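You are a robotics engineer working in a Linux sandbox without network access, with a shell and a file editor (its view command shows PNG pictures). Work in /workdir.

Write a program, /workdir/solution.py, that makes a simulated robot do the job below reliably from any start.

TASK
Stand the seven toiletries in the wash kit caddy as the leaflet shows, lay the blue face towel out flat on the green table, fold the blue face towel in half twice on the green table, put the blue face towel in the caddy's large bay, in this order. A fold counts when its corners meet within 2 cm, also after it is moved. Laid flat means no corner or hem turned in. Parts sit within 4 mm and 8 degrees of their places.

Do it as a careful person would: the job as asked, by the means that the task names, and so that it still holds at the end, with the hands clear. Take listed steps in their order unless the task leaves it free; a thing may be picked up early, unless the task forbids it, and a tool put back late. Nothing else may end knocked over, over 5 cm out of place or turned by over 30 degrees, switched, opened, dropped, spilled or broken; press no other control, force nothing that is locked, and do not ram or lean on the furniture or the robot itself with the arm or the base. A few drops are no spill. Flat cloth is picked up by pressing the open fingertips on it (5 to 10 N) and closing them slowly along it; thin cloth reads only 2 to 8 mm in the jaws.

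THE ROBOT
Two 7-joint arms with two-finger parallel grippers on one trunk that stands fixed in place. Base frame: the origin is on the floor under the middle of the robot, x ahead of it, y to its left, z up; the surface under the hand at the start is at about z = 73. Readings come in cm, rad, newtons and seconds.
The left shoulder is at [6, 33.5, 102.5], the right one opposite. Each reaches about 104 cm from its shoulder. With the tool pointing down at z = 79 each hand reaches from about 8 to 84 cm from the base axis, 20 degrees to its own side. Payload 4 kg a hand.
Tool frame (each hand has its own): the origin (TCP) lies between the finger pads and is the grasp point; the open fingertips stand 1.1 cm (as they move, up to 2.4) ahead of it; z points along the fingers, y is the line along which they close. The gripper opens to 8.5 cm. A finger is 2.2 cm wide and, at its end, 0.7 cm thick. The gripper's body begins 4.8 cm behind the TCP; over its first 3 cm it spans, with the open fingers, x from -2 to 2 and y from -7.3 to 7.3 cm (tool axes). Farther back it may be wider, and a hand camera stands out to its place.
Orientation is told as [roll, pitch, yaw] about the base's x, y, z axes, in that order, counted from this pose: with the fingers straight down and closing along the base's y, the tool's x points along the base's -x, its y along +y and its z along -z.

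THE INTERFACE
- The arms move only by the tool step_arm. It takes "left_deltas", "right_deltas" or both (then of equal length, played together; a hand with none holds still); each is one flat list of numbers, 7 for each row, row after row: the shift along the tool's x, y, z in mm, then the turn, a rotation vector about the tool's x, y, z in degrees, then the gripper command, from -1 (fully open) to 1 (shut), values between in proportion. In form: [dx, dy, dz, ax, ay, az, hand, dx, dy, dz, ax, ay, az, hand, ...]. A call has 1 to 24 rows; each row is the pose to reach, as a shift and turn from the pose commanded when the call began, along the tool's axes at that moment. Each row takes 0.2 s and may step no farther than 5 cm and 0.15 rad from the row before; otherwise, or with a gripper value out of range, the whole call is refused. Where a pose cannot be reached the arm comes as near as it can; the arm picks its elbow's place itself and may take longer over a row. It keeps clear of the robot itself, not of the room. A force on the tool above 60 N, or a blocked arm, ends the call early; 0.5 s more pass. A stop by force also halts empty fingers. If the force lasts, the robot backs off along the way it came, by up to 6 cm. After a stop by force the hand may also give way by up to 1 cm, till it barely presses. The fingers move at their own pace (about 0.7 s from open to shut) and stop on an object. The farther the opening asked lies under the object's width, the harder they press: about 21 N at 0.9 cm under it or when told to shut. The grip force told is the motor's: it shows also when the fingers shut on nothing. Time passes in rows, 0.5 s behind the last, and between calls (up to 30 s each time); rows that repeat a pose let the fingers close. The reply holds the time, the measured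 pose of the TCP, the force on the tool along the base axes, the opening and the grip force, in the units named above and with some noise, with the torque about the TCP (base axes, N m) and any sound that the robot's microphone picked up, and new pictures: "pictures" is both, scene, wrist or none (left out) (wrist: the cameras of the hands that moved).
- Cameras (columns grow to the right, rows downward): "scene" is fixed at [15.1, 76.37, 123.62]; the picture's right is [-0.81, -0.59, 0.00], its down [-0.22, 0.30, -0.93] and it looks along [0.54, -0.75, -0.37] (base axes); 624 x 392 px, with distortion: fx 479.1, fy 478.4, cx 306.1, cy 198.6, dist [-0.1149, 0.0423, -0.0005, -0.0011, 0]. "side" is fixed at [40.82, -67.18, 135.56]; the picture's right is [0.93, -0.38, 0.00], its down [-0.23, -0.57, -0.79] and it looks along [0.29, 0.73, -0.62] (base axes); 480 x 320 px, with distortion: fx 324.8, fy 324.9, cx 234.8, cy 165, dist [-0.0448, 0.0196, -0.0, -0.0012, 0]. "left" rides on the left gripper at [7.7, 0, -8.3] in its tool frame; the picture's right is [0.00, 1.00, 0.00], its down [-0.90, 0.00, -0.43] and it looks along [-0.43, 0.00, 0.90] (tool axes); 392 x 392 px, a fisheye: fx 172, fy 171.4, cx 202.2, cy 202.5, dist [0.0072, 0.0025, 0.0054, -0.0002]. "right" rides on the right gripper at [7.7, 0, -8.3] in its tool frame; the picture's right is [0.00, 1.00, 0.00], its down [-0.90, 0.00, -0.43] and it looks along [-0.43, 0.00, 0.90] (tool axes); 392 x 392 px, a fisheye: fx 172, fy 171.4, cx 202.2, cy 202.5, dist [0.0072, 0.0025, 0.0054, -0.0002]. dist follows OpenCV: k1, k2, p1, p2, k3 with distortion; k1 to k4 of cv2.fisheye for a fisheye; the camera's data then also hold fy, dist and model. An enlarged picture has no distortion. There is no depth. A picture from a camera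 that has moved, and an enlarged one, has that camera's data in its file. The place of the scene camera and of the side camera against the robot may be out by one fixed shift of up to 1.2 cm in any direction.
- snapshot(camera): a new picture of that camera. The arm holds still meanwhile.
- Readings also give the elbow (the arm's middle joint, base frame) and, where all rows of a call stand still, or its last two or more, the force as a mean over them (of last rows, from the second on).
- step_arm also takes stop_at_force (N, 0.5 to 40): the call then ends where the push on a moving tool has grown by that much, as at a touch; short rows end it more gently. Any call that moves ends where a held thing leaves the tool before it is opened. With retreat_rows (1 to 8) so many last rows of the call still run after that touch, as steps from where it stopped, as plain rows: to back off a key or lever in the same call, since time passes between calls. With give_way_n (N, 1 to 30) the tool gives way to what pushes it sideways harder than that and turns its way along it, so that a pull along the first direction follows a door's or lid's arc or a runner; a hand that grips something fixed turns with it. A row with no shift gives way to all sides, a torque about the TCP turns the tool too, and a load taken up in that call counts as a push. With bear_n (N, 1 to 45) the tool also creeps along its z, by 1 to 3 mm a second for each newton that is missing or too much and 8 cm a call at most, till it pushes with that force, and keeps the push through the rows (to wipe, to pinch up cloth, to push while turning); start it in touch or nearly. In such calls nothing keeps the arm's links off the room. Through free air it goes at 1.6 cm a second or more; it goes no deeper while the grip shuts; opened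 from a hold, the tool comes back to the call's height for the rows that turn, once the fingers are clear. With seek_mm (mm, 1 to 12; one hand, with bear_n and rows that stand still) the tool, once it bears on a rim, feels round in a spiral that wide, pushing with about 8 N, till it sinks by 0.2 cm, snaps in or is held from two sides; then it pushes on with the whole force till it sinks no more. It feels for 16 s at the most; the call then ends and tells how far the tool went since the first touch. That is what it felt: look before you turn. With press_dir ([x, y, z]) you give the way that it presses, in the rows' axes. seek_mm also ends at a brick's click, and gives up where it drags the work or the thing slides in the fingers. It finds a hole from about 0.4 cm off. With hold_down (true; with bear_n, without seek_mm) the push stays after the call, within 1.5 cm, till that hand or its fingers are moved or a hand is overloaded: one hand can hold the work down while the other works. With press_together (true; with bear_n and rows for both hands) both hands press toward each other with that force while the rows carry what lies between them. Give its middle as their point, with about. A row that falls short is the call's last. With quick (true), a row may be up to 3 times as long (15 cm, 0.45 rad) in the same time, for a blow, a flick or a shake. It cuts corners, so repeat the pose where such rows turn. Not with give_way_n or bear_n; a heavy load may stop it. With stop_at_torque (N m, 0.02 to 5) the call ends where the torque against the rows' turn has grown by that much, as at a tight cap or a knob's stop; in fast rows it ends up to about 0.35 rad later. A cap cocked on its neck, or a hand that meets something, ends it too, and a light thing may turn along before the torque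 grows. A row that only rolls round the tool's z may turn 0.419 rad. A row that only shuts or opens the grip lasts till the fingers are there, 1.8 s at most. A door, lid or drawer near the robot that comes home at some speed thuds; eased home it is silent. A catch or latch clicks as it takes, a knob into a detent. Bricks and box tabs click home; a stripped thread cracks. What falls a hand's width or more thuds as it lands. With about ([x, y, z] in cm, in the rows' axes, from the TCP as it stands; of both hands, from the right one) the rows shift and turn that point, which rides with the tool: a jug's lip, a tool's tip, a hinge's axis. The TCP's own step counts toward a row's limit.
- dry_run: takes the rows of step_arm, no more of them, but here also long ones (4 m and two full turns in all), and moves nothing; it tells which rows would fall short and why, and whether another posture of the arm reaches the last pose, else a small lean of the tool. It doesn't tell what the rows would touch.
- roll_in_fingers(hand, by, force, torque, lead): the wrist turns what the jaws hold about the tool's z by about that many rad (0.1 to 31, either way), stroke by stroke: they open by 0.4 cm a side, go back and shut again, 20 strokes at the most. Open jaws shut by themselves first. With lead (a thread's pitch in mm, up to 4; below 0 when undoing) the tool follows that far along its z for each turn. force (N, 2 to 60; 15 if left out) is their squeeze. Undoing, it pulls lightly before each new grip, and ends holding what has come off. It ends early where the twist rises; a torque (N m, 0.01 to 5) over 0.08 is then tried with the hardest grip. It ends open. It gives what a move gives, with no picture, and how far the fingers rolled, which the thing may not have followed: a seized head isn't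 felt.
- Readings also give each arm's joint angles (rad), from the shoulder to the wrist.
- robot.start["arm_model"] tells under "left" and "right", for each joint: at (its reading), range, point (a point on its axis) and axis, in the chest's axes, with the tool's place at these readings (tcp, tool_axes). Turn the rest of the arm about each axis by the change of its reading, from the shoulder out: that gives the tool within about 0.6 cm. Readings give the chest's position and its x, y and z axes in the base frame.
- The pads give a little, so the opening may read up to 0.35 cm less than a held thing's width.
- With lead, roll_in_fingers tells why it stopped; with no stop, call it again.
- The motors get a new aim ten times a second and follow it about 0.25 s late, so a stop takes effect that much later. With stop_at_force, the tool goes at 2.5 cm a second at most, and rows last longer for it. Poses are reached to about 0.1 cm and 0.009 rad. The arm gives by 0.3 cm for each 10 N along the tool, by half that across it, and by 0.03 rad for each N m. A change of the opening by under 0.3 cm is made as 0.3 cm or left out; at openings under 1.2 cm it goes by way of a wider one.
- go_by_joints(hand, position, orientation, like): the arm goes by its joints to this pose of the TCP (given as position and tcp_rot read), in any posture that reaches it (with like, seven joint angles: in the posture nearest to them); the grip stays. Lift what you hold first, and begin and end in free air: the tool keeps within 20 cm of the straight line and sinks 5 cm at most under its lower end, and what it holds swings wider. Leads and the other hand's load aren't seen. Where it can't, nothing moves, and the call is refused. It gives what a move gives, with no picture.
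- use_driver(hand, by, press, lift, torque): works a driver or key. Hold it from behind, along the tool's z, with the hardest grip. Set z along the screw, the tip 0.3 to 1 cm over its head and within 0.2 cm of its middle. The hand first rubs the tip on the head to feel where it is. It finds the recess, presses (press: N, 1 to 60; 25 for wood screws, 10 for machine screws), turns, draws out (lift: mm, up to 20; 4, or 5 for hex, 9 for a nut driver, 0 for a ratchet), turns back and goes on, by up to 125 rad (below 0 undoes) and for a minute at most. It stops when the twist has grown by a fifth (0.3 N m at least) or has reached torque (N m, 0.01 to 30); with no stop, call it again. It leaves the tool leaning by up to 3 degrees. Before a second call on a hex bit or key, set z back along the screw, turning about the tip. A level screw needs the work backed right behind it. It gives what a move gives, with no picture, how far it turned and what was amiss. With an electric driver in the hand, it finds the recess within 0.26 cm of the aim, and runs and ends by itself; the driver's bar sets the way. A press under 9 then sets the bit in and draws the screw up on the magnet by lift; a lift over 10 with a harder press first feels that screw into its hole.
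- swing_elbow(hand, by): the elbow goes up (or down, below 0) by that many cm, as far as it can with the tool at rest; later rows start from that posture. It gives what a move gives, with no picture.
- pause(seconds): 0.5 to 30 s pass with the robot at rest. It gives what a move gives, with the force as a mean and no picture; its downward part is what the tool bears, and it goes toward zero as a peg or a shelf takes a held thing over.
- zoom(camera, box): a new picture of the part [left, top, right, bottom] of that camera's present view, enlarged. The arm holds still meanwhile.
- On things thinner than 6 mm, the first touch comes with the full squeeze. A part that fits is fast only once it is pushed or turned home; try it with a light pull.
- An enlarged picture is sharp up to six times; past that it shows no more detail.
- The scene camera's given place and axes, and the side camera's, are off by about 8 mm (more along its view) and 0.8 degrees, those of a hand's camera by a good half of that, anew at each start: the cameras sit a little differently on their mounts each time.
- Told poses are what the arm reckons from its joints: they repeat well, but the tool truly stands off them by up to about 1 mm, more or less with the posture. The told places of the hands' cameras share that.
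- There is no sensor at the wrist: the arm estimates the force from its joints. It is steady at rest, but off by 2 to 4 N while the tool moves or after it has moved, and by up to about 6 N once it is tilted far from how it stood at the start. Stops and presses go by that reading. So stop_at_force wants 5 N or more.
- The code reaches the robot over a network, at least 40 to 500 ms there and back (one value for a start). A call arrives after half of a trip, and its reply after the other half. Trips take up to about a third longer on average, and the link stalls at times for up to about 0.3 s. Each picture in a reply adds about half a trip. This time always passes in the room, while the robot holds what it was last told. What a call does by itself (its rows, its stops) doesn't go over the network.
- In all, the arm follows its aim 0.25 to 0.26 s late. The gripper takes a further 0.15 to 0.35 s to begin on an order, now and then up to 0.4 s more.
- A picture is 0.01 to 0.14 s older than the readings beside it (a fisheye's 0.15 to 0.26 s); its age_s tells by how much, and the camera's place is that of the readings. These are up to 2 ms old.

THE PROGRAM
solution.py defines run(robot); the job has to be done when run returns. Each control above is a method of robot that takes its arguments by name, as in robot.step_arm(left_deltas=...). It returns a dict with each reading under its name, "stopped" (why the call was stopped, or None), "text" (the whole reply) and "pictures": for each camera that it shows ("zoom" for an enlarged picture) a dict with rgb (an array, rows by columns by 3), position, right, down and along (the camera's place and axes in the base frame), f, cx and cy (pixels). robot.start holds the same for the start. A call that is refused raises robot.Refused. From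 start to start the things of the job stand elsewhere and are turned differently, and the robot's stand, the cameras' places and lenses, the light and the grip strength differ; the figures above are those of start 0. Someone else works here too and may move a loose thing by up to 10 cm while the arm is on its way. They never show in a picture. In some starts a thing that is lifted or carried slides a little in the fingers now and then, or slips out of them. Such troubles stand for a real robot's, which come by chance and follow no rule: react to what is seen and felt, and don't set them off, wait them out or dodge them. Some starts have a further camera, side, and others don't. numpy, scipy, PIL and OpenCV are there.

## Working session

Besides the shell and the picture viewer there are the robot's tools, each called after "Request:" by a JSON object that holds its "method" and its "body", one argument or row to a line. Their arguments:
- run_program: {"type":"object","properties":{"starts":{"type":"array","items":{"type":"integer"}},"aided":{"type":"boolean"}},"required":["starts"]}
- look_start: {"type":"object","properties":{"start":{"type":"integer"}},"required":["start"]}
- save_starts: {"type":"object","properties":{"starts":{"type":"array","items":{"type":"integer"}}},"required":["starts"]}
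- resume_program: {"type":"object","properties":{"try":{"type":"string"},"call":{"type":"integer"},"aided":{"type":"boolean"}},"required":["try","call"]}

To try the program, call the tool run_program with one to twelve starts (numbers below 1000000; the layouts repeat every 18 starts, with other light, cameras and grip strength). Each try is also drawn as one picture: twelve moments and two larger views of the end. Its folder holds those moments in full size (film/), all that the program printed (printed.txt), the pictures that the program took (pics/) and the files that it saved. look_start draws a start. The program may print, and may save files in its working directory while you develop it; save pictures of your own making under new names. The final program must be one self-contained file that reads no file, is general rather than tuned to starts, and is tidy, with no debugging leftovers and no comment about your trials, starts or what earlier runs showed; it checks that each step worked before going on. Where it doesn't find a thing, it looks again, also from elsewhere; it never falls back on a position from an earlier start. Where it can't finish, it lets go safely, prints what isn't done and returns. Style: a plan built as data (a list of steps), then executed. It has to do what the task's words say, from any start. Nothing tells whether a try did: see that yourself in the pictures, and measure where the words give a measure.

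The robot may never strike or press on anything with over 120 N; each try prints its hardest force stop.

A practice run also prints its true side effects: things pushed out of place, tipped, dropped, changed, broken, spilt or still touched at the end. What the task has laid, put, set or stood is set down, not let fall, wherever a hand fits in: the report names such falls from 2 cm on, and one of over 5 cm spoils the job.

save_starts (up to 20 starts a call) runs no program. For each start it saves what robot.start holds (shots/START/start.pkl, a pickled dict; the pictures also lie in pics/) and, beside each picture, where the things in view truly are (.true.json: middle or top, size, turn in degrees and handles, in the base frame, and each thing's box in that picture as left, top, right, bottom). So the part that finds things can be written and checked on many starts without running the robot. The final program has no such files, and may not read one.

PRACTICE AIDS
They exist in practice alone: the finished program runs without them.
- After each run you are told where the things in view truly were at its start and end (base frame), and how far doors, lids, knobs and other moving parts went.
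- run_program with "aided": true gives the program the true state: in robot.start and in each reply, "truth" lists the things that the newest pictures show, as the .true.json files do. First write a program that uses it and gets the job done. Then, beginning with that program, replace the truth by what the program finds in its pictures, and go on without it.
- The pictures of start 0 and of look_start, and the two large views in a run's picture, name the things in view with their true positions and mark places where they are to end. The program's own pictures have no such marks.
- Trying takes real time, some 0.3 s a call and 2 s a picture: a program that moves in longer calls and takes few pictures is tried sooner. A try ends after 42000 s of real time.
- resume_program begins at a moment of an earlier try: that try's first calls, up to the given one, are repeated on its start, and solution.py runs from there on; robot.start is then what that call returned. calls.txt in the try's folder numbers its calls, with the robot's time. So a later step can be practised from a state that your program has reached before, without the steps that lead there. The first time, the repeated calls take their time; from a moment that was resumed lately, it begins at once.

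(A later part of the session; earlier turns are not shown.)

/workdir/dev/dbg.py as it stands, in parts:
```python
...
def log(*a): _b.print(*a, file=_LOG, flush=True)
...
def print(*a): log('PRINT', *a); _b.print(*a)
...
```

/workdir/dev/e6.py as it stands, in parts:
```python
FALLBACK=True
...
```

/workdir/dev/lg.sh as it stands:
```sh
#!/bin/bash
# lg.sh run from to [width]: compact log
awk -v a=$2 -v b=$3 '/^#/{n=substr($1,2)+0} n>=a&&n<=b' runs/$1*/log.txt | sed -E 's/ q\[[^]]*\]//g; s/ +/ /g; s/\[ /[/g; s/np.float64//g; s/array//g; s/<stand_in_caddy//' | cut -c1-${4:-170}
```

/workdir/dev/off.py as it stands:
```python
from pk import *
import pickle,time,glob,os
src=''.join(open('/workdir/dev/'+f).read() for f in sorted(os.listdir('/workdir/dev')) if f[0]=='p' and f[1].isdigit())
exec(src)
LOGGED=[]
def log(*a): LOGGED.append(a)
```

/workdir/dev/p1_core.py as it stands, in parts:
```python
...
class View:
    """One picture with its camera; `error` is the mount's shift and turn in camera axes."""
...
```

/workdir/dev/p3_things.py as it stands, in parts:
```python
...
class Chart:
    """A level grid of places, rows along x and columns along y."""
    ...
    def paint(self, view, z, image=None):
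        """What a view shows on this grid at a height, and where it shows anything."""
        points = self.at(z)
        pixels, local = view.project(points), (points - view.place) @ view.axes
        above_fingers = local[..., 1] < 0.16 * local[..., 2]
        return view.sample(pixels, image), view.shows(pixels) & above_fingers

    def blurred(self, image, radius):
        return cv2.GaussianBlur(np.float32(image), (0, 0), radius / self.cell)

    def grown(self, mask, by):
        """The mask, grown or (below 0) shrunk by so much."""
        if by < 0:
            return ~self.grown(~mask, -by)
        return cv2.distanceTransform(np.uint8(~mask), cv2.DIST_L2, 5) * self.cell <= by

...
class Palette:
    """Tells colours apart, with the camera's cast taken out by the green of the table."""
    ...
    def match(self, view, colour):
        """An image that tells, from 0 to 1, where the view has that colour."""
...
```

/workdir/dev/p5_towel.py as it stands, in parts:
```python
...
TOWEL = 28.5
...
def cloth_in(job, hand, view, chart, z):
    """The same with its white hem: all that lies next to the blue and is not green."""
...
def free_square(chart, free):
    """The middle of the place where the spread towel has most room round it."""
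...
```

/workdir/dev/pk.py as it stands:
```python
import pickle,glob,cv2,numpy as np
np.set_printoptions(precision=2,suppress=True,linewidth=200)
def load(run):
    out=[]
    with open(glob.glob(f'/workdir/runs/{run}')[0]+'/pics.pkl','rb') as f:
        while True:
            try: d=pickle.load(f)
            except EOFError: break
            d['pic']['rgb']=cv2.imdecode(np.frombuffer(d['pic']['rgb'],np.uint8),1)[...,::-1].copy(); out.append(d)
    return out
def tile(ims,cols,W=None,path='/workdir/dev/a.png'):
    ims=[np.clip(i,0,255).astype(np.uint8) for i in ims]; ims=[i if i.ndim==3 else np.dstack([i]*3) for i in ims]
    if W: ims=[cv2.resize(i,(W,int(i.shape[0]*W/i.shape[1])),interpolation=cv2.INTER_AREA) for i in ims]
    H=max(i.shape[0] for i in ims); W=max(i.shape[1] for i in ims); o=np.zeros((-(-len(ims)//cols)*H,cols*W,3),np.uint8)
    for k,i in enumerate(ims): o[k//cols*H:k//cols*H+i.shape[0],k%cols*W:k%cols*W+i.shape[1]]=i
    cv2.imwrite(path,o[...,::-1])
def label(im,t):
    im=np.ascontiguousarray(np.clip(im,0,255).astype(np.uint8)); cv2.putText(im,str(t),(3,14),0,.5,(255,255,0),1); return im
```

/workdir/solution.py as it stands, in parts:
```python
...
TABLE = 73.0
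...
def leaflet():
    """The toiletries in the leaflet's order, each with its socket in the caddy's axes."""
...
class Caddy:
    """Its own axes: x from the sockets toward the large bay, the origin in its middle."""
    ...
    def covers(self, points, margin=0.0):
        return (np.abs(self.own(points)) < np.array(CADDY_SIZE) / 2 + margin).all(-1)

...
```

Request:
{"method": "run_program", "body": {
  "starts": [126,136,127],
  "aided": true
}}

```text
start 126: the program ran to its end; ended at 552 s after 363 calls; force stops 0; side effects: none; picture: runs/010_start126/film.png
truly, at the start (base frame, cm): wash kit caddy middle [68.3, -17.0, 74.2], turned -90.0 degrees; shampoo bottle middle [42.0, -16.0, 77.4], turned -10.0 degrees; cologne bottle middle [73.1, -32.0, 77.4], turned 170.0 degrees; mouthwash bottle middle [41.9, -29.4, 76.9], turned -152.0 degrees; lotion bottle middle [61.0, -31.9, 77.0], turned 88.0 degrees; soap box middle [48.8, -13.9, 76.6], turned -121.0 degrees; toothpaste box middle [50.9, -31.6, 78.2], turned -32.0 degrees; talc box middle [51.5, 11.9, 76.8], turned 148.0 degrees; blue face towel middle [67.7, 12.7, 74.7], its own corners [[66.6, 15.3, 73.3], [58.6, 10.3, 76.1], [74.8, 0.6, 73.3], [75.7, 25.5, 73.6]], 44% lying open; green table top [74.7, 32.0, 73.0], turned -90.0 degrees; caddy's large bay top [73.1, -17.0, 73.4], turned -90.0 degrees; price block middle [46.2, 30.0, 75.0], turned -90.0 degrees; orange plug middle [49.6, -42.2, 73.5], turned 0.0 degrees; green plug middle [45.2, -42.1, 73.6], turned 0.0 degrees; red plug middle [54.2, -42.2, 73.5], turned 0.0 degrees
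truly, at the end (base frame, cm): wash kit caddy middle [68.3, -17.2, 74.2], turned -90.0 degrees; shampoo bottle middle [61.5, -10.5, 77.8], turned 20.0 degrees; cologne bottle middle [61.5, -15.1, 77.8], turned 171.0 degrees; mouthwash bottle middle [61.4, -19.5, 77.3], turned -175.0 degrees; lotion bottle middle [61.4, -23.9, 77.4], turned 90.0 degrees; soap box middle [56.2, -11.4, 77.0], turned -90.0 degrees; toothpaste box middle [56.1, -17.8, 78.6], turned 90.0 degrees; talc box middle [56.3, -23.1, 77.2], turned -91.0 degrees; blue face towel middle [72.0, -5.2, 75.2], its own corners [[71.6, -7.1, 73.4], [72.7, -7.1, 73.8], [72.8, -7.1, 73.3], [78.1, -19.8, 73.7]], 27% lying open; green table top [74.7, 32.0, 73.0], turned -90.0 degrees; caddy's large bay top [73.1, -17.3, 73.4], turned -90.0 degrees; wash kit leaflet middle [94.3, -13.4, 86.3], turned -92.0 degrees; red plug middle [54.2, -42.2, 73.5], turned 0.0 degrees; orange plug middle [49.6, -42.2, 73.5], turned 0.0 degrees; price block middle [46.2, 30.0, 75.0], turned -90.0 degrees; green plug middle [45.2, -42.1, 73.6], turned 0.0 degrees
7 []

start 136: the program ran to its end; ended at 562 s after 349 calls; force stops 0; side effects: none; picture: runs/010_start136/film.png
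truly, at the start (base frame, cm): wash kit caddy middle [53.5, -16.2, 74.2], turned -91.0 degrees; shampoo bottle middle [55.6, -30.0, 77.4], turned 26.0 degrees; cologne bottle middle [40.2, -31.0, 77.4], turned 104.0 degrees; mouthwash bottle middle [32.1, -28.6, 76.9], turned -29.0 degrees; lotion bottle middle [61.9, -32.8, 77.0], turned -137.0 degrees; soap box middle [33.7, -3.9, 76.6], turned -170.0 degrees; toothpaste box middle [34.2, -14.1, 78.2], turned 72.0 degrees; talc box middle [49.3, -31.2, 76.8], turned -128.0 degrees; blue face towel middle [46.7, 16.0, 74.8], its own corners [[46.6, 18.9, 73.3], [35.7, 9.8, 75.3], [48.3, 3.9, 73.3], [57.1, 25.3, 73.3]], 41% lying open; green table top [59.7, 32.0, 73.0], turned -90.0 degrees; caddy's large bay top [58.3, -16.3, 73.4], turned -91.0 degrees; price block middle [31.2, 30.0, 75.0], turned -90.0 degrees; wash kit leaflet middle [80.1, -13.9, 86.3], turned -88.0 degrees; red plug middle [39.2, -42.2, 73.5], turned 0.0 degrees; orange plug middle [34.6, -42.2, 73.5], turned 0.0 degrees; green plug middle [30.2, -42.1, 73.6], turned 0.0 degrees
truly, at the end (base frame, cm): wash kit caddy middle [53.5, -16.2, 74.2], turned -91.0 degrees; shampoo bottle middle [46.8, -9.6, 77.8], turned -62.0 degrees; cologne bottle middle [46.7, -14.1, 77.8], turned 71.0 degrees; mouthwash bottle middle [46.5, -18.6, 77.3], turned -27.0 degrees; lotion bottle middle [46.6, -23.0, 77.4], turned -136.0 degrees; soap box middle [41.4, -10.6, 77.0], turned -90.0 degrees; toothpaste box middle [41.5, -16.6, 78.6], turned 89.0 degrees; talc box middle [41.5, -22.0, 77.2], turned -91.0 degrees; blue face towel middle [50.2, 11.5, 73.7], its own corners [[53.1, 25.3, 74.5], [52.7, -2.2, 74.1], [40.8, -3.1, 73.9], [38.2, 25.4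, 73.3]], 68% lying open; green table top [59.7, 32.0, 73.0], turned -90.0 degrees; caddy's large bay top [58.3, -16.3, 73.4], turned -91.0 degrees; price block middle [31.2, 30.0, 75.0], turned -90.0 degrees; yellow t-shirt middle [46.9, 53.0, 75.2], its own corners (two of the hem, then the upper outer ends) [[41.9, 50.7, 73.3], [47.3, 53.6, 73.2], [50.1, 46.8, 73.1], [42.5, 64.5, 73.1]], the middle of its top edge [51.4, 56.5, 73.2], 22% lying open; red plug middle [39.2, -42.2, 73.5], turned 0.0 degrees; orange plug middle [34.6, -42.2, 73.5], turned 0.0 degrees; green plug middle [30.2, -42.1, 73.6], turned 0.0 degrees
7 []

start 127: the program ran to its end; ended at 614 s after 410 calls; force stops 0; side effects: none; picture: runs/010_start127/film.png
truly, at the start (base frame, cm): wash kit caddy middle [58.5, -25.0, 74.2], turned -88.0 degrees; shampoo bottle middle [43.1, -8.9, 77.4], turned 22.0 degrees; cologne bottle middle [40.9, -37.6, 77.4], turned -180.0 degrees; mouthwash bottle middle [32.7, -29.9, 76.9], turned 74.0 degrees; lotion bottle middle [62.6, -39.0, 77.0], turned -101.0 degrees; soap box middle [36.2, -21.7, 76.6], turned 105.0 degrees; toothpaste box middle [39.1, -33.3, 78.2], turned 0.0 degrees; talc box middle [36.3, -10.1, 76.8], turned 173.0 degrees; blue face towel middle [56.9, 11.9, 74.8], its own corners [[56.1, 13.5, 73.3], [47.5, 7.4, 75.3], [64.4, 0.3, 73.3], [64.8, 24.4, 73.5]], 41% lying open; green table top [64.7, 27.0, 73.0], turned -90.0 degrees; caddy's large bay top [63.3, -24.8, 73.4], turned -88.0 degrees; price block middle [36.2, 25.0, 75.0], turned -90.0 degrees; red plug middle [44.2, -47.2, 73.5], turned 0.0 degrees; orange plug middle [39.6, -47.2, 73.5], turned 0.0 degrees; green plug middle [35.2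, -47.1, 73.6], turned 0.0 degrees; blue plug middle [48.7, -58.6, 73.6], turned 0.0 degrees
truly, at the end (base frame, cm): wash kit caddy middle [58.5, -25.0, 74.2], turned -88.0 degrees; shampoo bottle middle [49.1, -5.5, 74.4], turned 145.0 degrees; cologne bottle middle [51.6, -23.1, 77.8], turned 176.0 degrees; mouthwash bottle middle [51.7, -27.6, 77.3], turned 63.0 degrees; lotion bottle middle [51.9, -32.1, 77.4], turned -106.0 degrees; soap box middle [46.1, -19.7, 77.0], turned 92.0 degrees; toothpaste box middle [46.4, -26.0, 78.6], turned 91.0 degrees; talc box middle [46.6, -31.5, 77.2], turned -88.0 degrees; blue face towel middle [55.7, 4.5, 73.6], its own corners [[42.4, 19.4, 73.6], [41.8, -9.2, 73.7], [68.8, -9.9, 73.3], [70.0, 17.9, 73.6]], 95% lying open; green table top [64.7, 27.0, 73.0], turned -90.0 degrees; caddy's large bay top [63.3, -24.8, 73.4], turned -88.0 degrees; price block middle [36.2, 25.0, 75.0], turned -90.0 degrees; yellow t-shirt middle [51.9, 48.0, 75.2], its own corners (two of the hem, then the upper outer ends) [[46.9, 45.7, 73.3], [52.3, 48.6, 73.2], [55.1, 41.8, 73.1], [47.5, 59.5, 73.1]], the middle of its top edge [56.4, 51.5, 73.2], 22% lying open; wash kit leaflet middle [84.6, -19.5, 86.3], turned -90.0 degrees; red plug middle [44.2, -47.2, 73.5], turned 0.0 degrees; orange plug middle [39.6, -47.2, 73.5], turned 0.0 degrees
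6 ['the shampoo bottle slipped out of the fi', 'the shampoo bottle was not found']
```

```bash
cd /workdir; cat > dev/tw.sh <<'E'
#!/bin/bash
# tw.sh runprefix [pattern]: towel lines of the logs
for r in /workdir/runs/$1*; do echo "== $(basename $r)"; grep -E "${2:-^(calib left|work|ENDS|FALLBACK|hover|GRIPS|span|TOWEL|SEEN|BAYPOS|VARIANT|NOT OK|TROUBLE|rectangle|Traceback|wall)}" $r/log.txt | sed -E 's/ +/ /g; s/\[ /[/g; s/ \]/]/g; s/np.float64//g; s/array//g' | cut -c1-170; done
E
chmod +x dev/tw.sh; dev/tw.sh 010
```

```text
== 010_start126
calib left [68.3 -17.06 -0. -0.29 -0.53 -0.74] [-0.33 0.04 -0.03] 0.955536181342633
work place [58.75 9.19]
TOWEL [] c2 [74.8 0.6 73.3] d0 [-8.2 14.7 0.] d1 [-16.2 9.7 2.8] d3 [0.9 24.9 0.3] top 78.3 open 0.44
SEEN [-11.3 20.08 -16.67 5.67 0.19 -0.18 3.98 20.87] sides [15.38 17.84 21.39 15.29] area 367
ENDS {'right': (2, 0.07), 'left': (3, 0.12)}
hover right 0.972479457414895 0.7667
hover left 0.968759447747657 0.9923
GRIPS [0.36, 0.68]
span 25.05 None
TOWEL ['attempt'] c2 [73.7 -4.9 73.3] d0 [-30.6 26.3 0.1] d1 [-27.9 -2.3 0.1] d3 [-2.3 27.5 0.9] top 74.2 open 1.0
SEEN [-30.93 26.23 -28.11 -2.56 0.34 -0.17 -1.98 27.4] sides [28.92 28.55 27.67 28.98] area 843
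rectangle [0.42 0.05 -0.83 0.48 0.47 -0.42] 1.038
hover left 0.9360249071005323 0.9957
hover right 0.9356648962821926 0.9979
GRIPS [0.44, 0.64]
TOWEL ['attempt'] c2 [73.2 -5. 73.3] d0 [-2.1 27.4 1.2] d1 [0.2 -1. 1.] d3 [-4. 28.2 0.5] top 74.7 open 0.51
SEEN [-16.82 26.55 -14.5 -2.57 0.71 -2.23 -1.74 27.38] sides [29.22 15.21 29.71 15.1] area 448
rectangle [0.42 0.81 0.91 0.7 1.16 0.27] 1.08
VARIANT back2 6.0
hover left 0.9880809294871795 0.9984
GRIPS [0.64]
TOWEL ['attempt'] c2 [73.4 -2.5 73.3] d0 [-0.6 -3.3 0.9] d1 [0.3 -0.9 0.7] d3 [-2.8 -2.4 2.2] top 76.5 open 0.28
SEEN [-16.24 9.35 -15.49 -3.21 -0.26 -3.23 -1.91 11.61] sides [12.58 15.23 14.93 14.51] area 218
rectangle [-2.22 0.83 0.13 0.11 -0.24 -0.42] 1.024
VARIANT back3 3.5
VARIANT lean3 0.45
hover right 0.9327959803203182 0.9553
GRIPS [0.48]
TOWEL hang c2 [73.4 -1.7 73.3] d0 [-1. -3.1 0.5] d1 [0.1 -1. 0.7] d3 [-3.9 6.7 16.2] top 90.9 open 0.24
TOWEL bay c2 [72.8 -7.1 73.3] d0 [-1.2 0. 0.1] d1 [-0.1 0. 0.5] d3 [5.3 -12.7 0.4] top 78.2 open 0.27
BAYPOS [-1.53 9.96 -0.43 9.96 -0.33 9.96 4.97 -2.74]
wall 838 sim 551.4 cpu 23
== 010_start127
calib left [58.53 -24.91 0.03 -0.43 -0.18 -0.66] [0.06 0.61 0.55] 0.9484265734265734
TROUBLE the shampoo bottle slipped out of the fingers
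TROUBLE the shampoo bottle was not found
work place [55. 4.35]
TOWEL [] c2 [64.4 0.3 73.3] d0 [-8.3 13.2 0.] d1 [-16.9 7.1 2.] d3 [0.4 24.1 0.2] top 78.4 open 0.41
SEEN [-12.81 19.13 -16.89 5.78 0.16 -0.01 3.15 21.21] sides [13.97 18. 21.43 16.1] area 336
ENDS {'right': (2, 0.09), 'left': (3, 0.03)}
hover right 0.9824352485858887 0.9977227722772277
hover left 0.9691488292633906 0.9951
GRIPS [0.64, 0.81]
span 24.72 None
TOWEL ['attempt'] c2 [70.3 -9.3 73.3] d0 [-29.7 26.2 0.2] d1 [-26.8 -2.1 0.9] d3 [-1.9 27.9 0.7] top 76.1 open 0.98
SEEN [-30.1 26.38 -25.61 -1.96 0.09 -0.13 -1.57 28.03] sides [28.7 25.76 28.2 28.58] area 757
rectangle [0.2 -2.74 -0.3 0.08 -0.1 -1.44] 0.932
NOT OK lay_out
ENDS {'right': (2, 0.04), 'left': (3, 0.23)}
hover right 0.9648718975180144 0.9992
hover left 0.9645831243102237 0.9967
GRIPS [0.6, 0.81]
span 20.46 stopped in row 4 (left hand): the force on the tool changed by as much as was asked; the commanded pose now lies on the row's line, as far along as the tool go
TOWEL ['attempt'] c2 [69. -9.7 73.3] d0 [-25.7 28.6 0.3] d1 [-27.1 0.1 0.5] d3 [0. 27.5 0.5] top 76.3 open 0.93
SEEN [-26.04 28.82 -23.6 0.36 0.15 -0.22 0.25 27.58] sides [28.56 23.76 27.8 26.32] area 714
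rectangle [0.06 -4.74 -0.7 -2.18 -0.92 -3.17] 0.879
NOT OK lay_out
ENDS {'right': (2, 0.12), 'left': (3, 0.08)}
hover right 0.9677677677677677 0.999
hover left 0.9644863563402889 0.9968
GRIPS [0.76, 0.64]
span 20.0 stopped in row 4 (right hand): the force on the tool changed by as much as was asked; the commanded pose now lies on the row's line, as far along as the tool go
TOWEL ['attempt'] c2 [68.8 -9.9 73.3] d0 [-26.4 29.3 0.3] d1 [-27. 0.7 0.4] d3 [1.2 27.8 0.3] top 76.2 open 0.95
SEEN [-26.8 29.56 -23.18 1.29 0.12 -0.07 1.28 27.84] sides [28.5 23.34 27.93 28.14] area 739
rectangle [0. -5.16 -0.57 -0.36 -0.21 -3.23] 0.91
NOT OK lay_out
wall 940 sim 613.3 cpu 26
== 010_start136
calib left [53.55 -16.18 -0.01 0.21 -0.26 0.15] [-0.67 0.27 -0.42] 0.9479717813051146
work place [44. 11.07]
TOWEL [] c2 [48.3 3.9 73.3] d0 [-1.7 15. 0.] d1 [-12.6 5.9 2.] d3 [8.8 21.4 0.] top 78.3 open 0.41
SEEN [-2.76 20.31 -13.27 6.17 0.58 -0.06 11.41 18.42] sides [17.61 15.18 21.43 14.3] area 326
ENDS {'right': (2, 0.14), 'left': (3, 0.16)}
hover right 0.9607703281027105 0.9814
hover left 0.9492195418609366 0.9866
GRIPS [0.43, 0.82]
span 21.9 stopped in row 8 (left hand): the force on the tool changed by as much as was asked; the commanded pose now lies on the row's line, as far along as the tool got
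TOWEL ['attempt'] c2 [58.9 -1.6 73.3] d0 [-25.2 31.1 0.6] d1 [-28. 2.6 0.1] d3 [-0.3 26.9 0.5] top 75.6 open 0.96
SEEN [-25.66 31.26 -28.16 2.7 0.4 -0. 1.99 25.08] sides [28.67 28.68 25.13 28.34] area 804
TOWEL ['attempt'] c2 [58.9 -1.6 73.3] d0 [-25.2 31.1 0.6] d1 [-28. 2.6 0.1] d3 [-0.3 26.9 0.5] top 75.6 open 0.96
SEEN [-25.61 31.21 -28.17 2.61 0.39 -0.03 2.01 24.98] sides [28.72 28.68 25.07 28.31] area 803
rectangle [0.22 0.18 -3.43 -0.19 0.26 -2.1] 0.988
NOT OK lay_out
ENDS {'right': (2, 0.3), 'left': (3, 0.16)}
hover right 0.9798415404673553 0.9971
hover left 0.9337476195249073 0.9977
GRIPS [0.66, 0.66]
span 19.99 stopped in row 4 (right hand): the force on the tool changed by as much as was asked; the commanded pose now lies on the row's line, as far along as the tool g
TOWEL ['attempt'] c2 [57.3 -1.4 73.3] d0 [-24.5 29.1 2.4] d1 [-26.1 1.3 0.1] d3 [0.6 25.7 0.6] top 75.8 open 0.94
SEEN [-25.74 30.48 -26.34 1.38 0.45 -0.13 2.57 24.17] sides [29.1 26.83 24.39 29.] area 780
TOWEL ['attempt'] c2 [57.3 -1.4 73.3] d0 [-24.5 29.1 2.4] d1 [-26.1 1.3 0.1] d3 [0.6 25.7 0.6] top 75.8 open 0.94
SEEN [-25.75 30.32 -26.37 1.41 0.32 -0.17 2.16 24.55] sides [28.91 26.73 24.79 28.5] area 778
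rectangle [0.41 -1.77 -3.71 -0. -0.15 -2.75] 0.958
NOT OK lay_out
ENDS {'right': (1, 0.16), 'left': (0, 1.45)}
hover right 0.8754127889522666 0.9993
hover left 0.907179333133073 0.9987
GRIPS [0.43, 0.62]
span 21.720000000000002 stopped in row 4 (left hand): the force on the tool changed by as much as was asked; the commanded pose now lies on the row's line, as far along a
TOWEL ['attempt'] c2 [40.8 -3.1 73.9] d0 [12.3 28.4 0.6] d1 [11.9 0.9 0.2] d3 [-2.6 28.5 -0.6] top 75.9 open 0.68
SEEN [-2.76 28.43 -0.04 -0. 18.35 1.12 19. 27.9] sides [28.57 18.42 26.79 21.78] area 565
rectangle [0.07 -10.08 -1.71 -6.72 -4.45 -5.02] 0.696
NOT OK lay_out
wall 913 sim 561.2 cpu 24
```

```bash
cd /workdir
cd dev; cat > tv.py <<'E'
from off import *
import sys
# tv.py run start-list : top-down warps of all towel pictures
ims=[]
for r in sys.argv[1].split(','):
    for d in load(r):
        if 'watch_from' in d['by'] and d['cam']=='right' or 'put_in_bay' in d['by'] and 'still' not in d['by'] and d['kind']=='zoom':
            v=View(d['pic'],d['err'][d['cam']]); t=d['truth'].get('blue face towel')
            if t is None: continue
            c=np.array(t['own_corners']); m=np.array(t['centre'][:2] if 'centre' in t else c[:,:2].mean(0)); R=21 if t['lies_open']>.35 else 13
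            ch=Chart(m-R,m+R,R/200); im=ch.paint(v,73.4)[0].astype(np.uint8).copy()
            for i,p in enumerate(c):
                q=((p[:2]-ch.low)/ch.cell)[::-1].astype(int); cv2.circle(im,tuple(map(int,q)),4,[(255,0,0),(255,255,0),(0,0,0),(255,0,255)][i],2)
            ims.append(label(im[::-1,::-1],f"{r[-3:]} #{d['n']}"))
tile(ims,int(sys.argv[2]),int(sys.argv[3]))
E
python3 tv.py 010_start126,010_start136,010_start127 6 260 && echo ok; cd ..; dev/lg.sh 010_start126 296 370 140 | grep -v "^SEEN\|^TOWEL\|zoom\|rise<\|go<\|^hover\|^rect"
```

```text
ok
#296 435s step lay_out<attempt L[43.74 21.73 106.43][0 9 -180] F[1 -3 1] w0.28 g30 R[43.78 -3.32 106.41][0 9 180] F[0 4 0] w0.36 g23
span 25.05 None
#297 440s step lead<lay_out<attempt L[69.73 21.81 76.04][0 8 -180] F[-1 -4 1] w0.28 g30 R[69.71 -3.34 76.09][0 8 -180] F[-3 3 -1] w0.36 g24
#313 463s step pinch<fold_away<attempt L[44.05 19.59 78.72][0 0 -84] F[1 0 -1] w4.36 g0 R[46.62 -5.51 78.67][0 0 95] F[0 1 0] w4.48 g0
#314 465s step pinch<fold_away<attempt L[44.15 19.68 75.85][0 0 -84] F[1 -1 0] w4.36 g0 R[46.57 -5.59 75.84][0 0 96] F[0 0 0] w4.48 g0
#315 466s step pinch<fold_away<attempt L[44.35 19.68 75.4 ][0 0 -84] F[1 0 6] w4.44 g1 R[46.71 -5.53 75.43][0 0 96] F[0 -1 7] w4.52 g1
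#316 468s step pinch<fold_away<attempt L[45.96 19.81 75.68][1 0 -84] F[-2 1 8] w0.44 g30 R[48.35 -5.31 75.71][0 0 96] F[-3 -1 8] w0.64 g5
GRIPS [0.44, 0.64]
#317 472s step lead<fold_away<attempt L[69.53 20.47 76.12][0 0 -85] F[-1 0 2] w0.44 g30 R[71.54 -4.64 76.1 ][-3 -1 96] F[0 1 2] w0.6 g4
VARIANT back2 6.0
#332 495s step pinch<fold_across<attempt L[65.62 20.96 78.76][10 0 -175] F[0 -2 0] w5.0 g0
#333 497s step pinch<fold_across<attempt L[65.55 21.09 75.86][10 0 -176] F[-1 -1 0] w5.0 g0
#334 498s step pinch<fold_across<attempt L[65.56 21. 75.57][10 0 -175] F[-2 0 7] w5.04 g1
#335 500s step pinch<fold_across<attempt L[65.91 19.66 75.83][10 1 -175] F[-1 1 8] w0.64 g24
GRIPS [0.64]
#336 504s step lead<fold_across<attempt L[66.8 -4.07 77.13][2 2 -175] F[-1 0 2] w0.56 g22
#347 526s go_b swing<park<put_in_bay<attempt L[35. 52. 102.97][0 0 52] F[0 -1 -1] w4.56 g0
VARIANT back3 3.5
VARIANT lean3 0.45
#351 530s step pinch<put_in_bay<attempt R[69.6 -4.95 79.32][-26 0 -173] F[0 -1 1] w6.0 g0
#352 533s step pinch<put_in_bay<attempt R[69.7 -5.03 76.83][-26 1 -174] F[-1 -1 3] w6.36 g1
#353 534s step pinch<put_in_bay<attempt R[69.64 -4.99 76.6 ][-26 1 -174] F[0 -1 2] w6.44 g1
#354 536s step pinch<put_in_bay<attempt R[69.52 -3.14 76.19][-26 0 -174] F[0 -3 6] w0.48 g19
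GRIPS [0.48]
#355 539s step lead<put_in_bay<attempt R[68.08 4.75 91.79][-5 10 -174] F[-1 -1 -2] w0.44 g18
#356 539s snap towel_log<put_in_bay<attempt
#357 544s step lead<put_in_bay<attempt R[76.69 -20.29 77.78][-18 2 180] F[0 0 0] w0.4 g30
BAYPOS [-1.53 9.96 -0.43 9.96 -0.33 9.96 4.97 -2.74]
PRINT 7 []
wall 838 sim 551.4 cpu 23
```

View /workdir/dev/a.png

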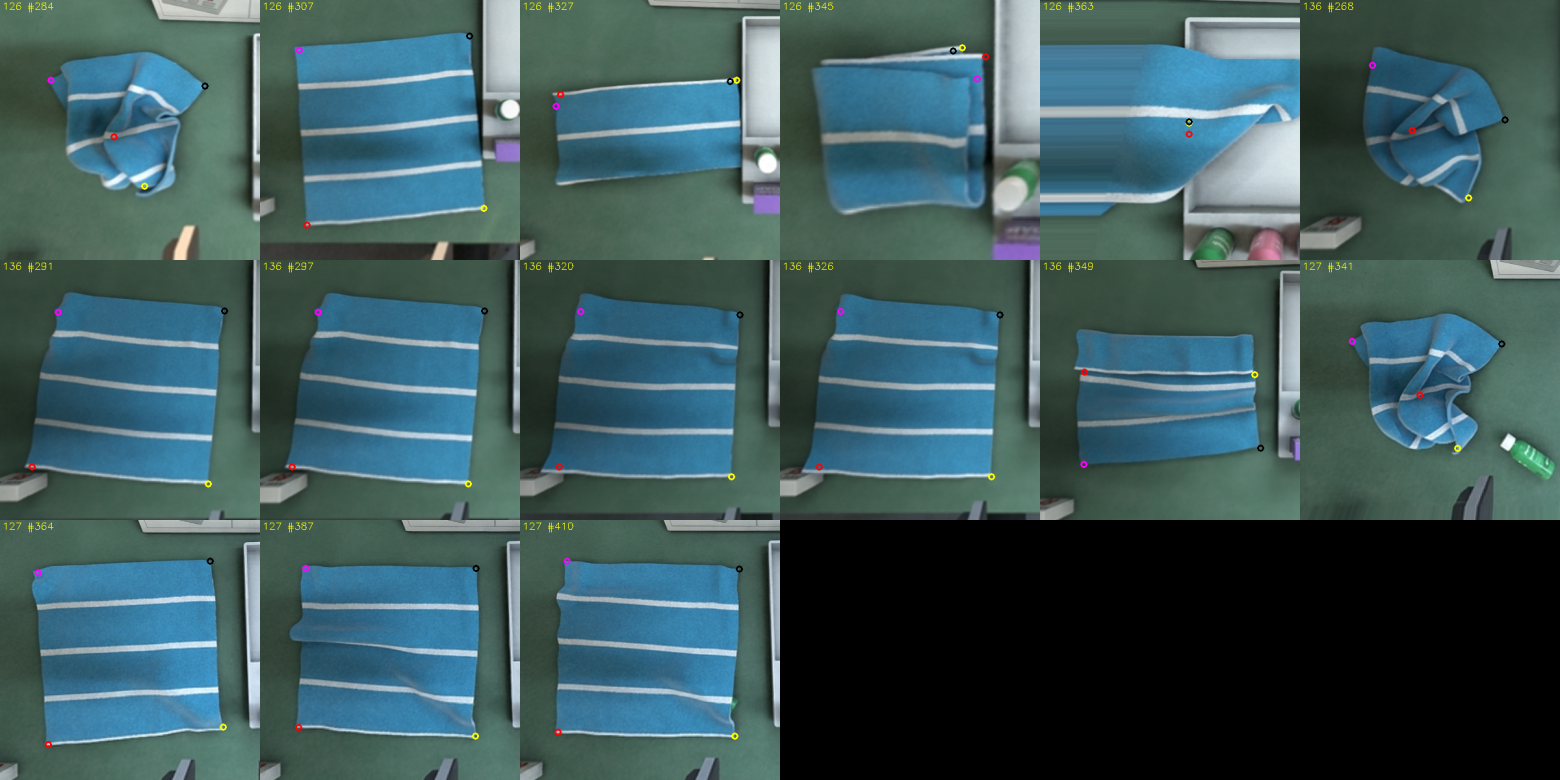

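```bash
cd /workdir/dev; cat > t14.py <<'E'
from off import *
import sys
class J:
    def others(s): return []
ims=[]
for run in sorted(glob.glob('../runs/'+sys.argv[1]+'_*')):
    D=load(run.split('/')[-1]); d=[d for d in D if 'find_towel' in d['by']][0]
    v=View(d['pic'],d['err']['right']); T=d['truth']; x,y=T['wash kit caddy']['centre'][:2]; tx,ty=D[0]['truth']['green table']['top'][:2]
    job=J(); chart=Chart((22,y+4),(98,y+68),0.25); col,seen=chart.paint(v,73)
    g=seen&(col[...,1]>1.1*col[...,0])&(col[...,1]>.95*col[...,2]); job.palettes={'right':Palette(np.median(col[g],0))}
    cloth,_=cloth_in(job,'right',v,chart,73); green,seen=chart.paint(v,73,job.palettes['right'].match(v,'table'))
    free=(chart.blurred(green,.5)>.3)&seen|chart.grown(cloth,1.5); w=free_square(chart,free)
    print(run[-8:],w-[tx,ty],w[1]-y)
    im=col.copy()*1.3; im[~free]=im[~free]*.5+[60,0,0]; im[np.abs(np.abs(chart.xy-w).max(2)-14.3)<.2]=255; ims.append(im[::-1,::-1]); ims.append(cv2.resize(v.rgb,(304,304)))
tile(ims,6)
E
python3 t14.py 010; cd ..; dev/lg.sh 010_start127 56 72 170 | grep -v "rise<\|go<"
```

```text
start126 [ -9.2  -19.75] 29.25
start127 [-7.95 -8.75] 43.25
start136 [-7.7  -7.45] 40.75
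#57 111s zoom look_down_on<pick
fit_standing shampoo bottle [43.11 -9.01 0. ] 1.0
colours 1.0 0.51
grip shampoo bottle ((1.4626909357952642), ([43.11, -9.01, 79.1 , 0. , 0. , -5.39]), (2.8), (-4.679590291349831))
#58 113s step pick R[43.16 -9.01 84.93][0 0 51] F[1 2 -1] w3.8 g0
#60 114s zoom pick
still 0.66 0.0
#61 117s step pick R[43.01 -9.02 79.11][0 0 51] F[0 -1 0] w3.8 g0
#62 118s step settle<pick R[43.19 -9.04 79.13][0 0 51] F[0 1 0] w3.8 g0
#63 119s step settle<pick R[43.07 -8.96 79.14][0 0 51] F[-1 1 -1] w3.8 g0
#64 120s step settle<pick R[43.16 -9.03 79.04][0 0 51] F[1 1 1] w3.8 g0
#65 122s step grip<pick R[43.12 -9.05 79.04][0 0 51] F[-1 1 0] w2.76 g16
#67 123s zoom picture<__init__<pick
gripped [-0.03 0.03 6.04] True
carry 78.4 [47.27 -13.78]
#68 125s step carry<insert R[44.68 -10.81 84.48][0 0 59] F[0 0 -1] w2.21 g0 STOP stopped in row 5 (right hand): the held thing left the tool; the commanded pose is now th
TROUBLE the shampoo bottle slipped out of the fingers
#70 126s zoom 
#71 128s step grip R[44.68 -10.84 84.46][0 0 59] F[-1 0 -1] w2.99 g0
```

View /workdir/dev/a.png

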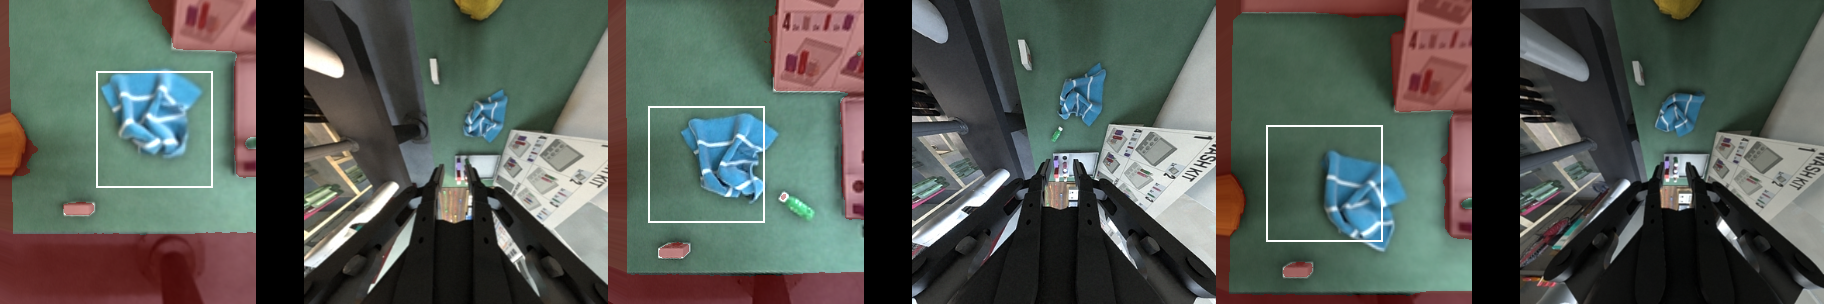

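```bash
cd /workdir/dev; cat > t15.py <<'E'
from off import *
import sys
for run in sorted(glob.glob('../runs/'+sys.argv[1]+'_*')):
    D=load(run.split('/')[-1]); print(run, [(d['n'],d['by'][:30]) for d in D if 'find_towel' in d['by']])
    for d in [d for d in D if 'calibrate' in d['by']][:1]+[d for d in D if 'find_towel' in d['by']][:1]:
        v=View(d['pic'],D[-1]['err']['right']); x,y=d['truth']['wash kit caddy']['centre'][:2]
        chart=Chart((x-25,y-25),(x+25,y+25),0.5); col,seen=chart.paint(v,73); g=seen&(col[...,1]>1.1*col[...,0])&(col[...,1]>.95*col[...,2]); m=np.median(col[g],0); print(m,m/m[1], d['err']['right'], d['pic']['rgb'].shape)
E
python3 t15.py 010; grep -n -B6 "work place" ../runs/010_start126/log.txt | cut -c1-150; diff <(cat p[1-5]_*.py e6.py dbg.py) ../runs/010_start126/solution.py
```

```text
../runs/010_start126 [(277, '_note<find_towel'), (281, '_note<watch_from<see_towel<fin'), (284, '_note<watch_from<see_towel<fin')]
[77.34 99.09 90.31] [0.78 1.   0.91] [0. 0. 0. 0. 0. 0.] (392, 392, 3)
[ 90.67 120.65 106.85] [0.75 1.   0.89] [ 0.06 -0.33  1.08  0.   -0.   -0.  ] (392, 392, 3)
../runs/010_start127 [(334, '_note<find_towel'), (338, '_note<watch_from<see_towel<fin'), (341, '_note<watch_from<see_towel<fin')]
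[ 84.88 116.18 109.55] [0.73 1.   0.94] [0. 0. 0. 0. 0. 0.] (392, 392, 3)
[ 86.31 120.58 110.23] [0.72 1.   0.91] [ 0.25  0.42  0.77 -0.    0.   -0.  ] (392, 392, 3)
../runs/010_start136 [(261, '_note<find_towel'), (265, '_note<watch_from<see_towel<fin'), (268, '_note<watch_from<see_towel<fin')]
[ 79.96 107.61  98.29] [0.74 1.   0.91] [0. 0. 0. 0. 0. 0.] (392, 392, 3)
[ 79.65 106.94  96.32] [0.74 1.   0.9 ] [-0.44 -0.23  0.26  0.   -0.01  0.  ] (392, 392, 3)
334-colours 1.0 1.0
335-stowed toothpaste box True
336-#273 396s go_b swing<park<find_towel L[ 34.99  51.99 103.  ][ 0  0 52] F[-1 -1  0] w8.52 g0 q[-1.4  0.2 -1.   1.8  0.2  1.3  2.6]
337-#274 397s step rise<go<find_towel R[ 63.95 -17.79  93.12][0 0 0] F[ 0  0 -1] w3.68 g0 q[-0.1  0.9 -0.8  1.   0.6  1.4  2.5]
338-#275 400s step go<find_towel R[ 53.91   5.25 106.46][  1   1 -90] F[ 0  0 -1] w3.68 g0 q[ 0.5  0.8 -0.5  0.6  0.3  1.7  0.8]
339-#277 401s zoom find_towel
340:work place [58.75  9.19]
```

```bash
cd /workdir/dev; cat > t15.py <<'E'
from off import *
D=load('010_start126'); d=[d for d in D if 'find_towel' in d['by']][0]; v=View(d['pic'],d['err']['right'])
d0=[d for d in D if 'calibrate' in d['by']][0]; v0=View(d0['pic'])
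caddy=Caddy(leaflet()); caddy.place=np.array([68.3,-17.06,0])
chart = Chart(caddy.place[:2] - 25, caddy.place[:2] + 25, 0.5)
colours, seen = chart.paint(v0, TABLE)
beside = seen & caddy.covers(chart.xy, 6.0) & ~caddy.covers(chart.xy, 2.5)
greenish = beside & (colours[..., 1] > 1.1 * colours[..., 0]) & (colours[..., 1] > 0.95 * colours[..., 2])
P=Palette(np.median(colours[greenish], 0)); print(P.gain)
class J:
    def others(s): return []
job=J(); job.palettes={'right':P}; y=-17.06
chart=Chart((22,y+4),(98,y+68),0.25); cloth,_=cloth_in(job,'right',v,chart,73); green,seen=chart.paint(v,73,P.match(v,'table'))
free=(chart.blurred(green,.5)>.3)&seen|chart.grown(cloth,1.5); print(free_square(chart,free), free.mean(), seen.mean())
import scipy; print(np.__version__,scipy.__version__,cv2.__version__)
E
python3 t15.py; grep -n "def free_square" -A9 ../runs/010_start126/solution.py; head -3 ../runs/010_start126/log.txt | cut -c1-200
```

```text
[0.96 1.   0.97]
[59.    9.44] 0.6609786184210527 0.9558747944078947
2.3.5 1.16.1 4.12.0
1231:def free_square(chart, free):
1232-    """The middle of the place where the spread towel has most room round it."""
1233-    cost = 0.15 * np.abs(chart.xy[..., 0] - 54) + 0.03 * np.abs(chart.xy[..., 1])
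1234-    for margin, weight in ((0.5, 1.0), (2.5, 0.4), (4.0, 0.2), (5.5, 0.1)):
1235-        side = TOWEL + 2 * margin
1236-        cost += weight * side ** 2 * ndimage.uniform_filter(1.0 - free, round(side / chart.cell) | 1, mode="nearest")
1237-    return next(chart.peaks(-cost, 1, 1.0))[0]
1238-
1239-
1240-def find_towel(job):
cwd /workdir/runs/010_start126 126
#1 5s go_b swing<park L[ 35.01  52.03 103.05][ 0  0 52] F[0 0 0] w8.52 g0 q[-1.4  0.3 -1.1  1.8  0.2  1.3  2.6]
#2 7s step go<find_caddy R[ 54.12 -28.49 107.48][  0   0 -58] F[0 1 0] w8.52 g0 q[-0.4  0.6 -0.9  1.2  0.4  1.6  1.7]
```

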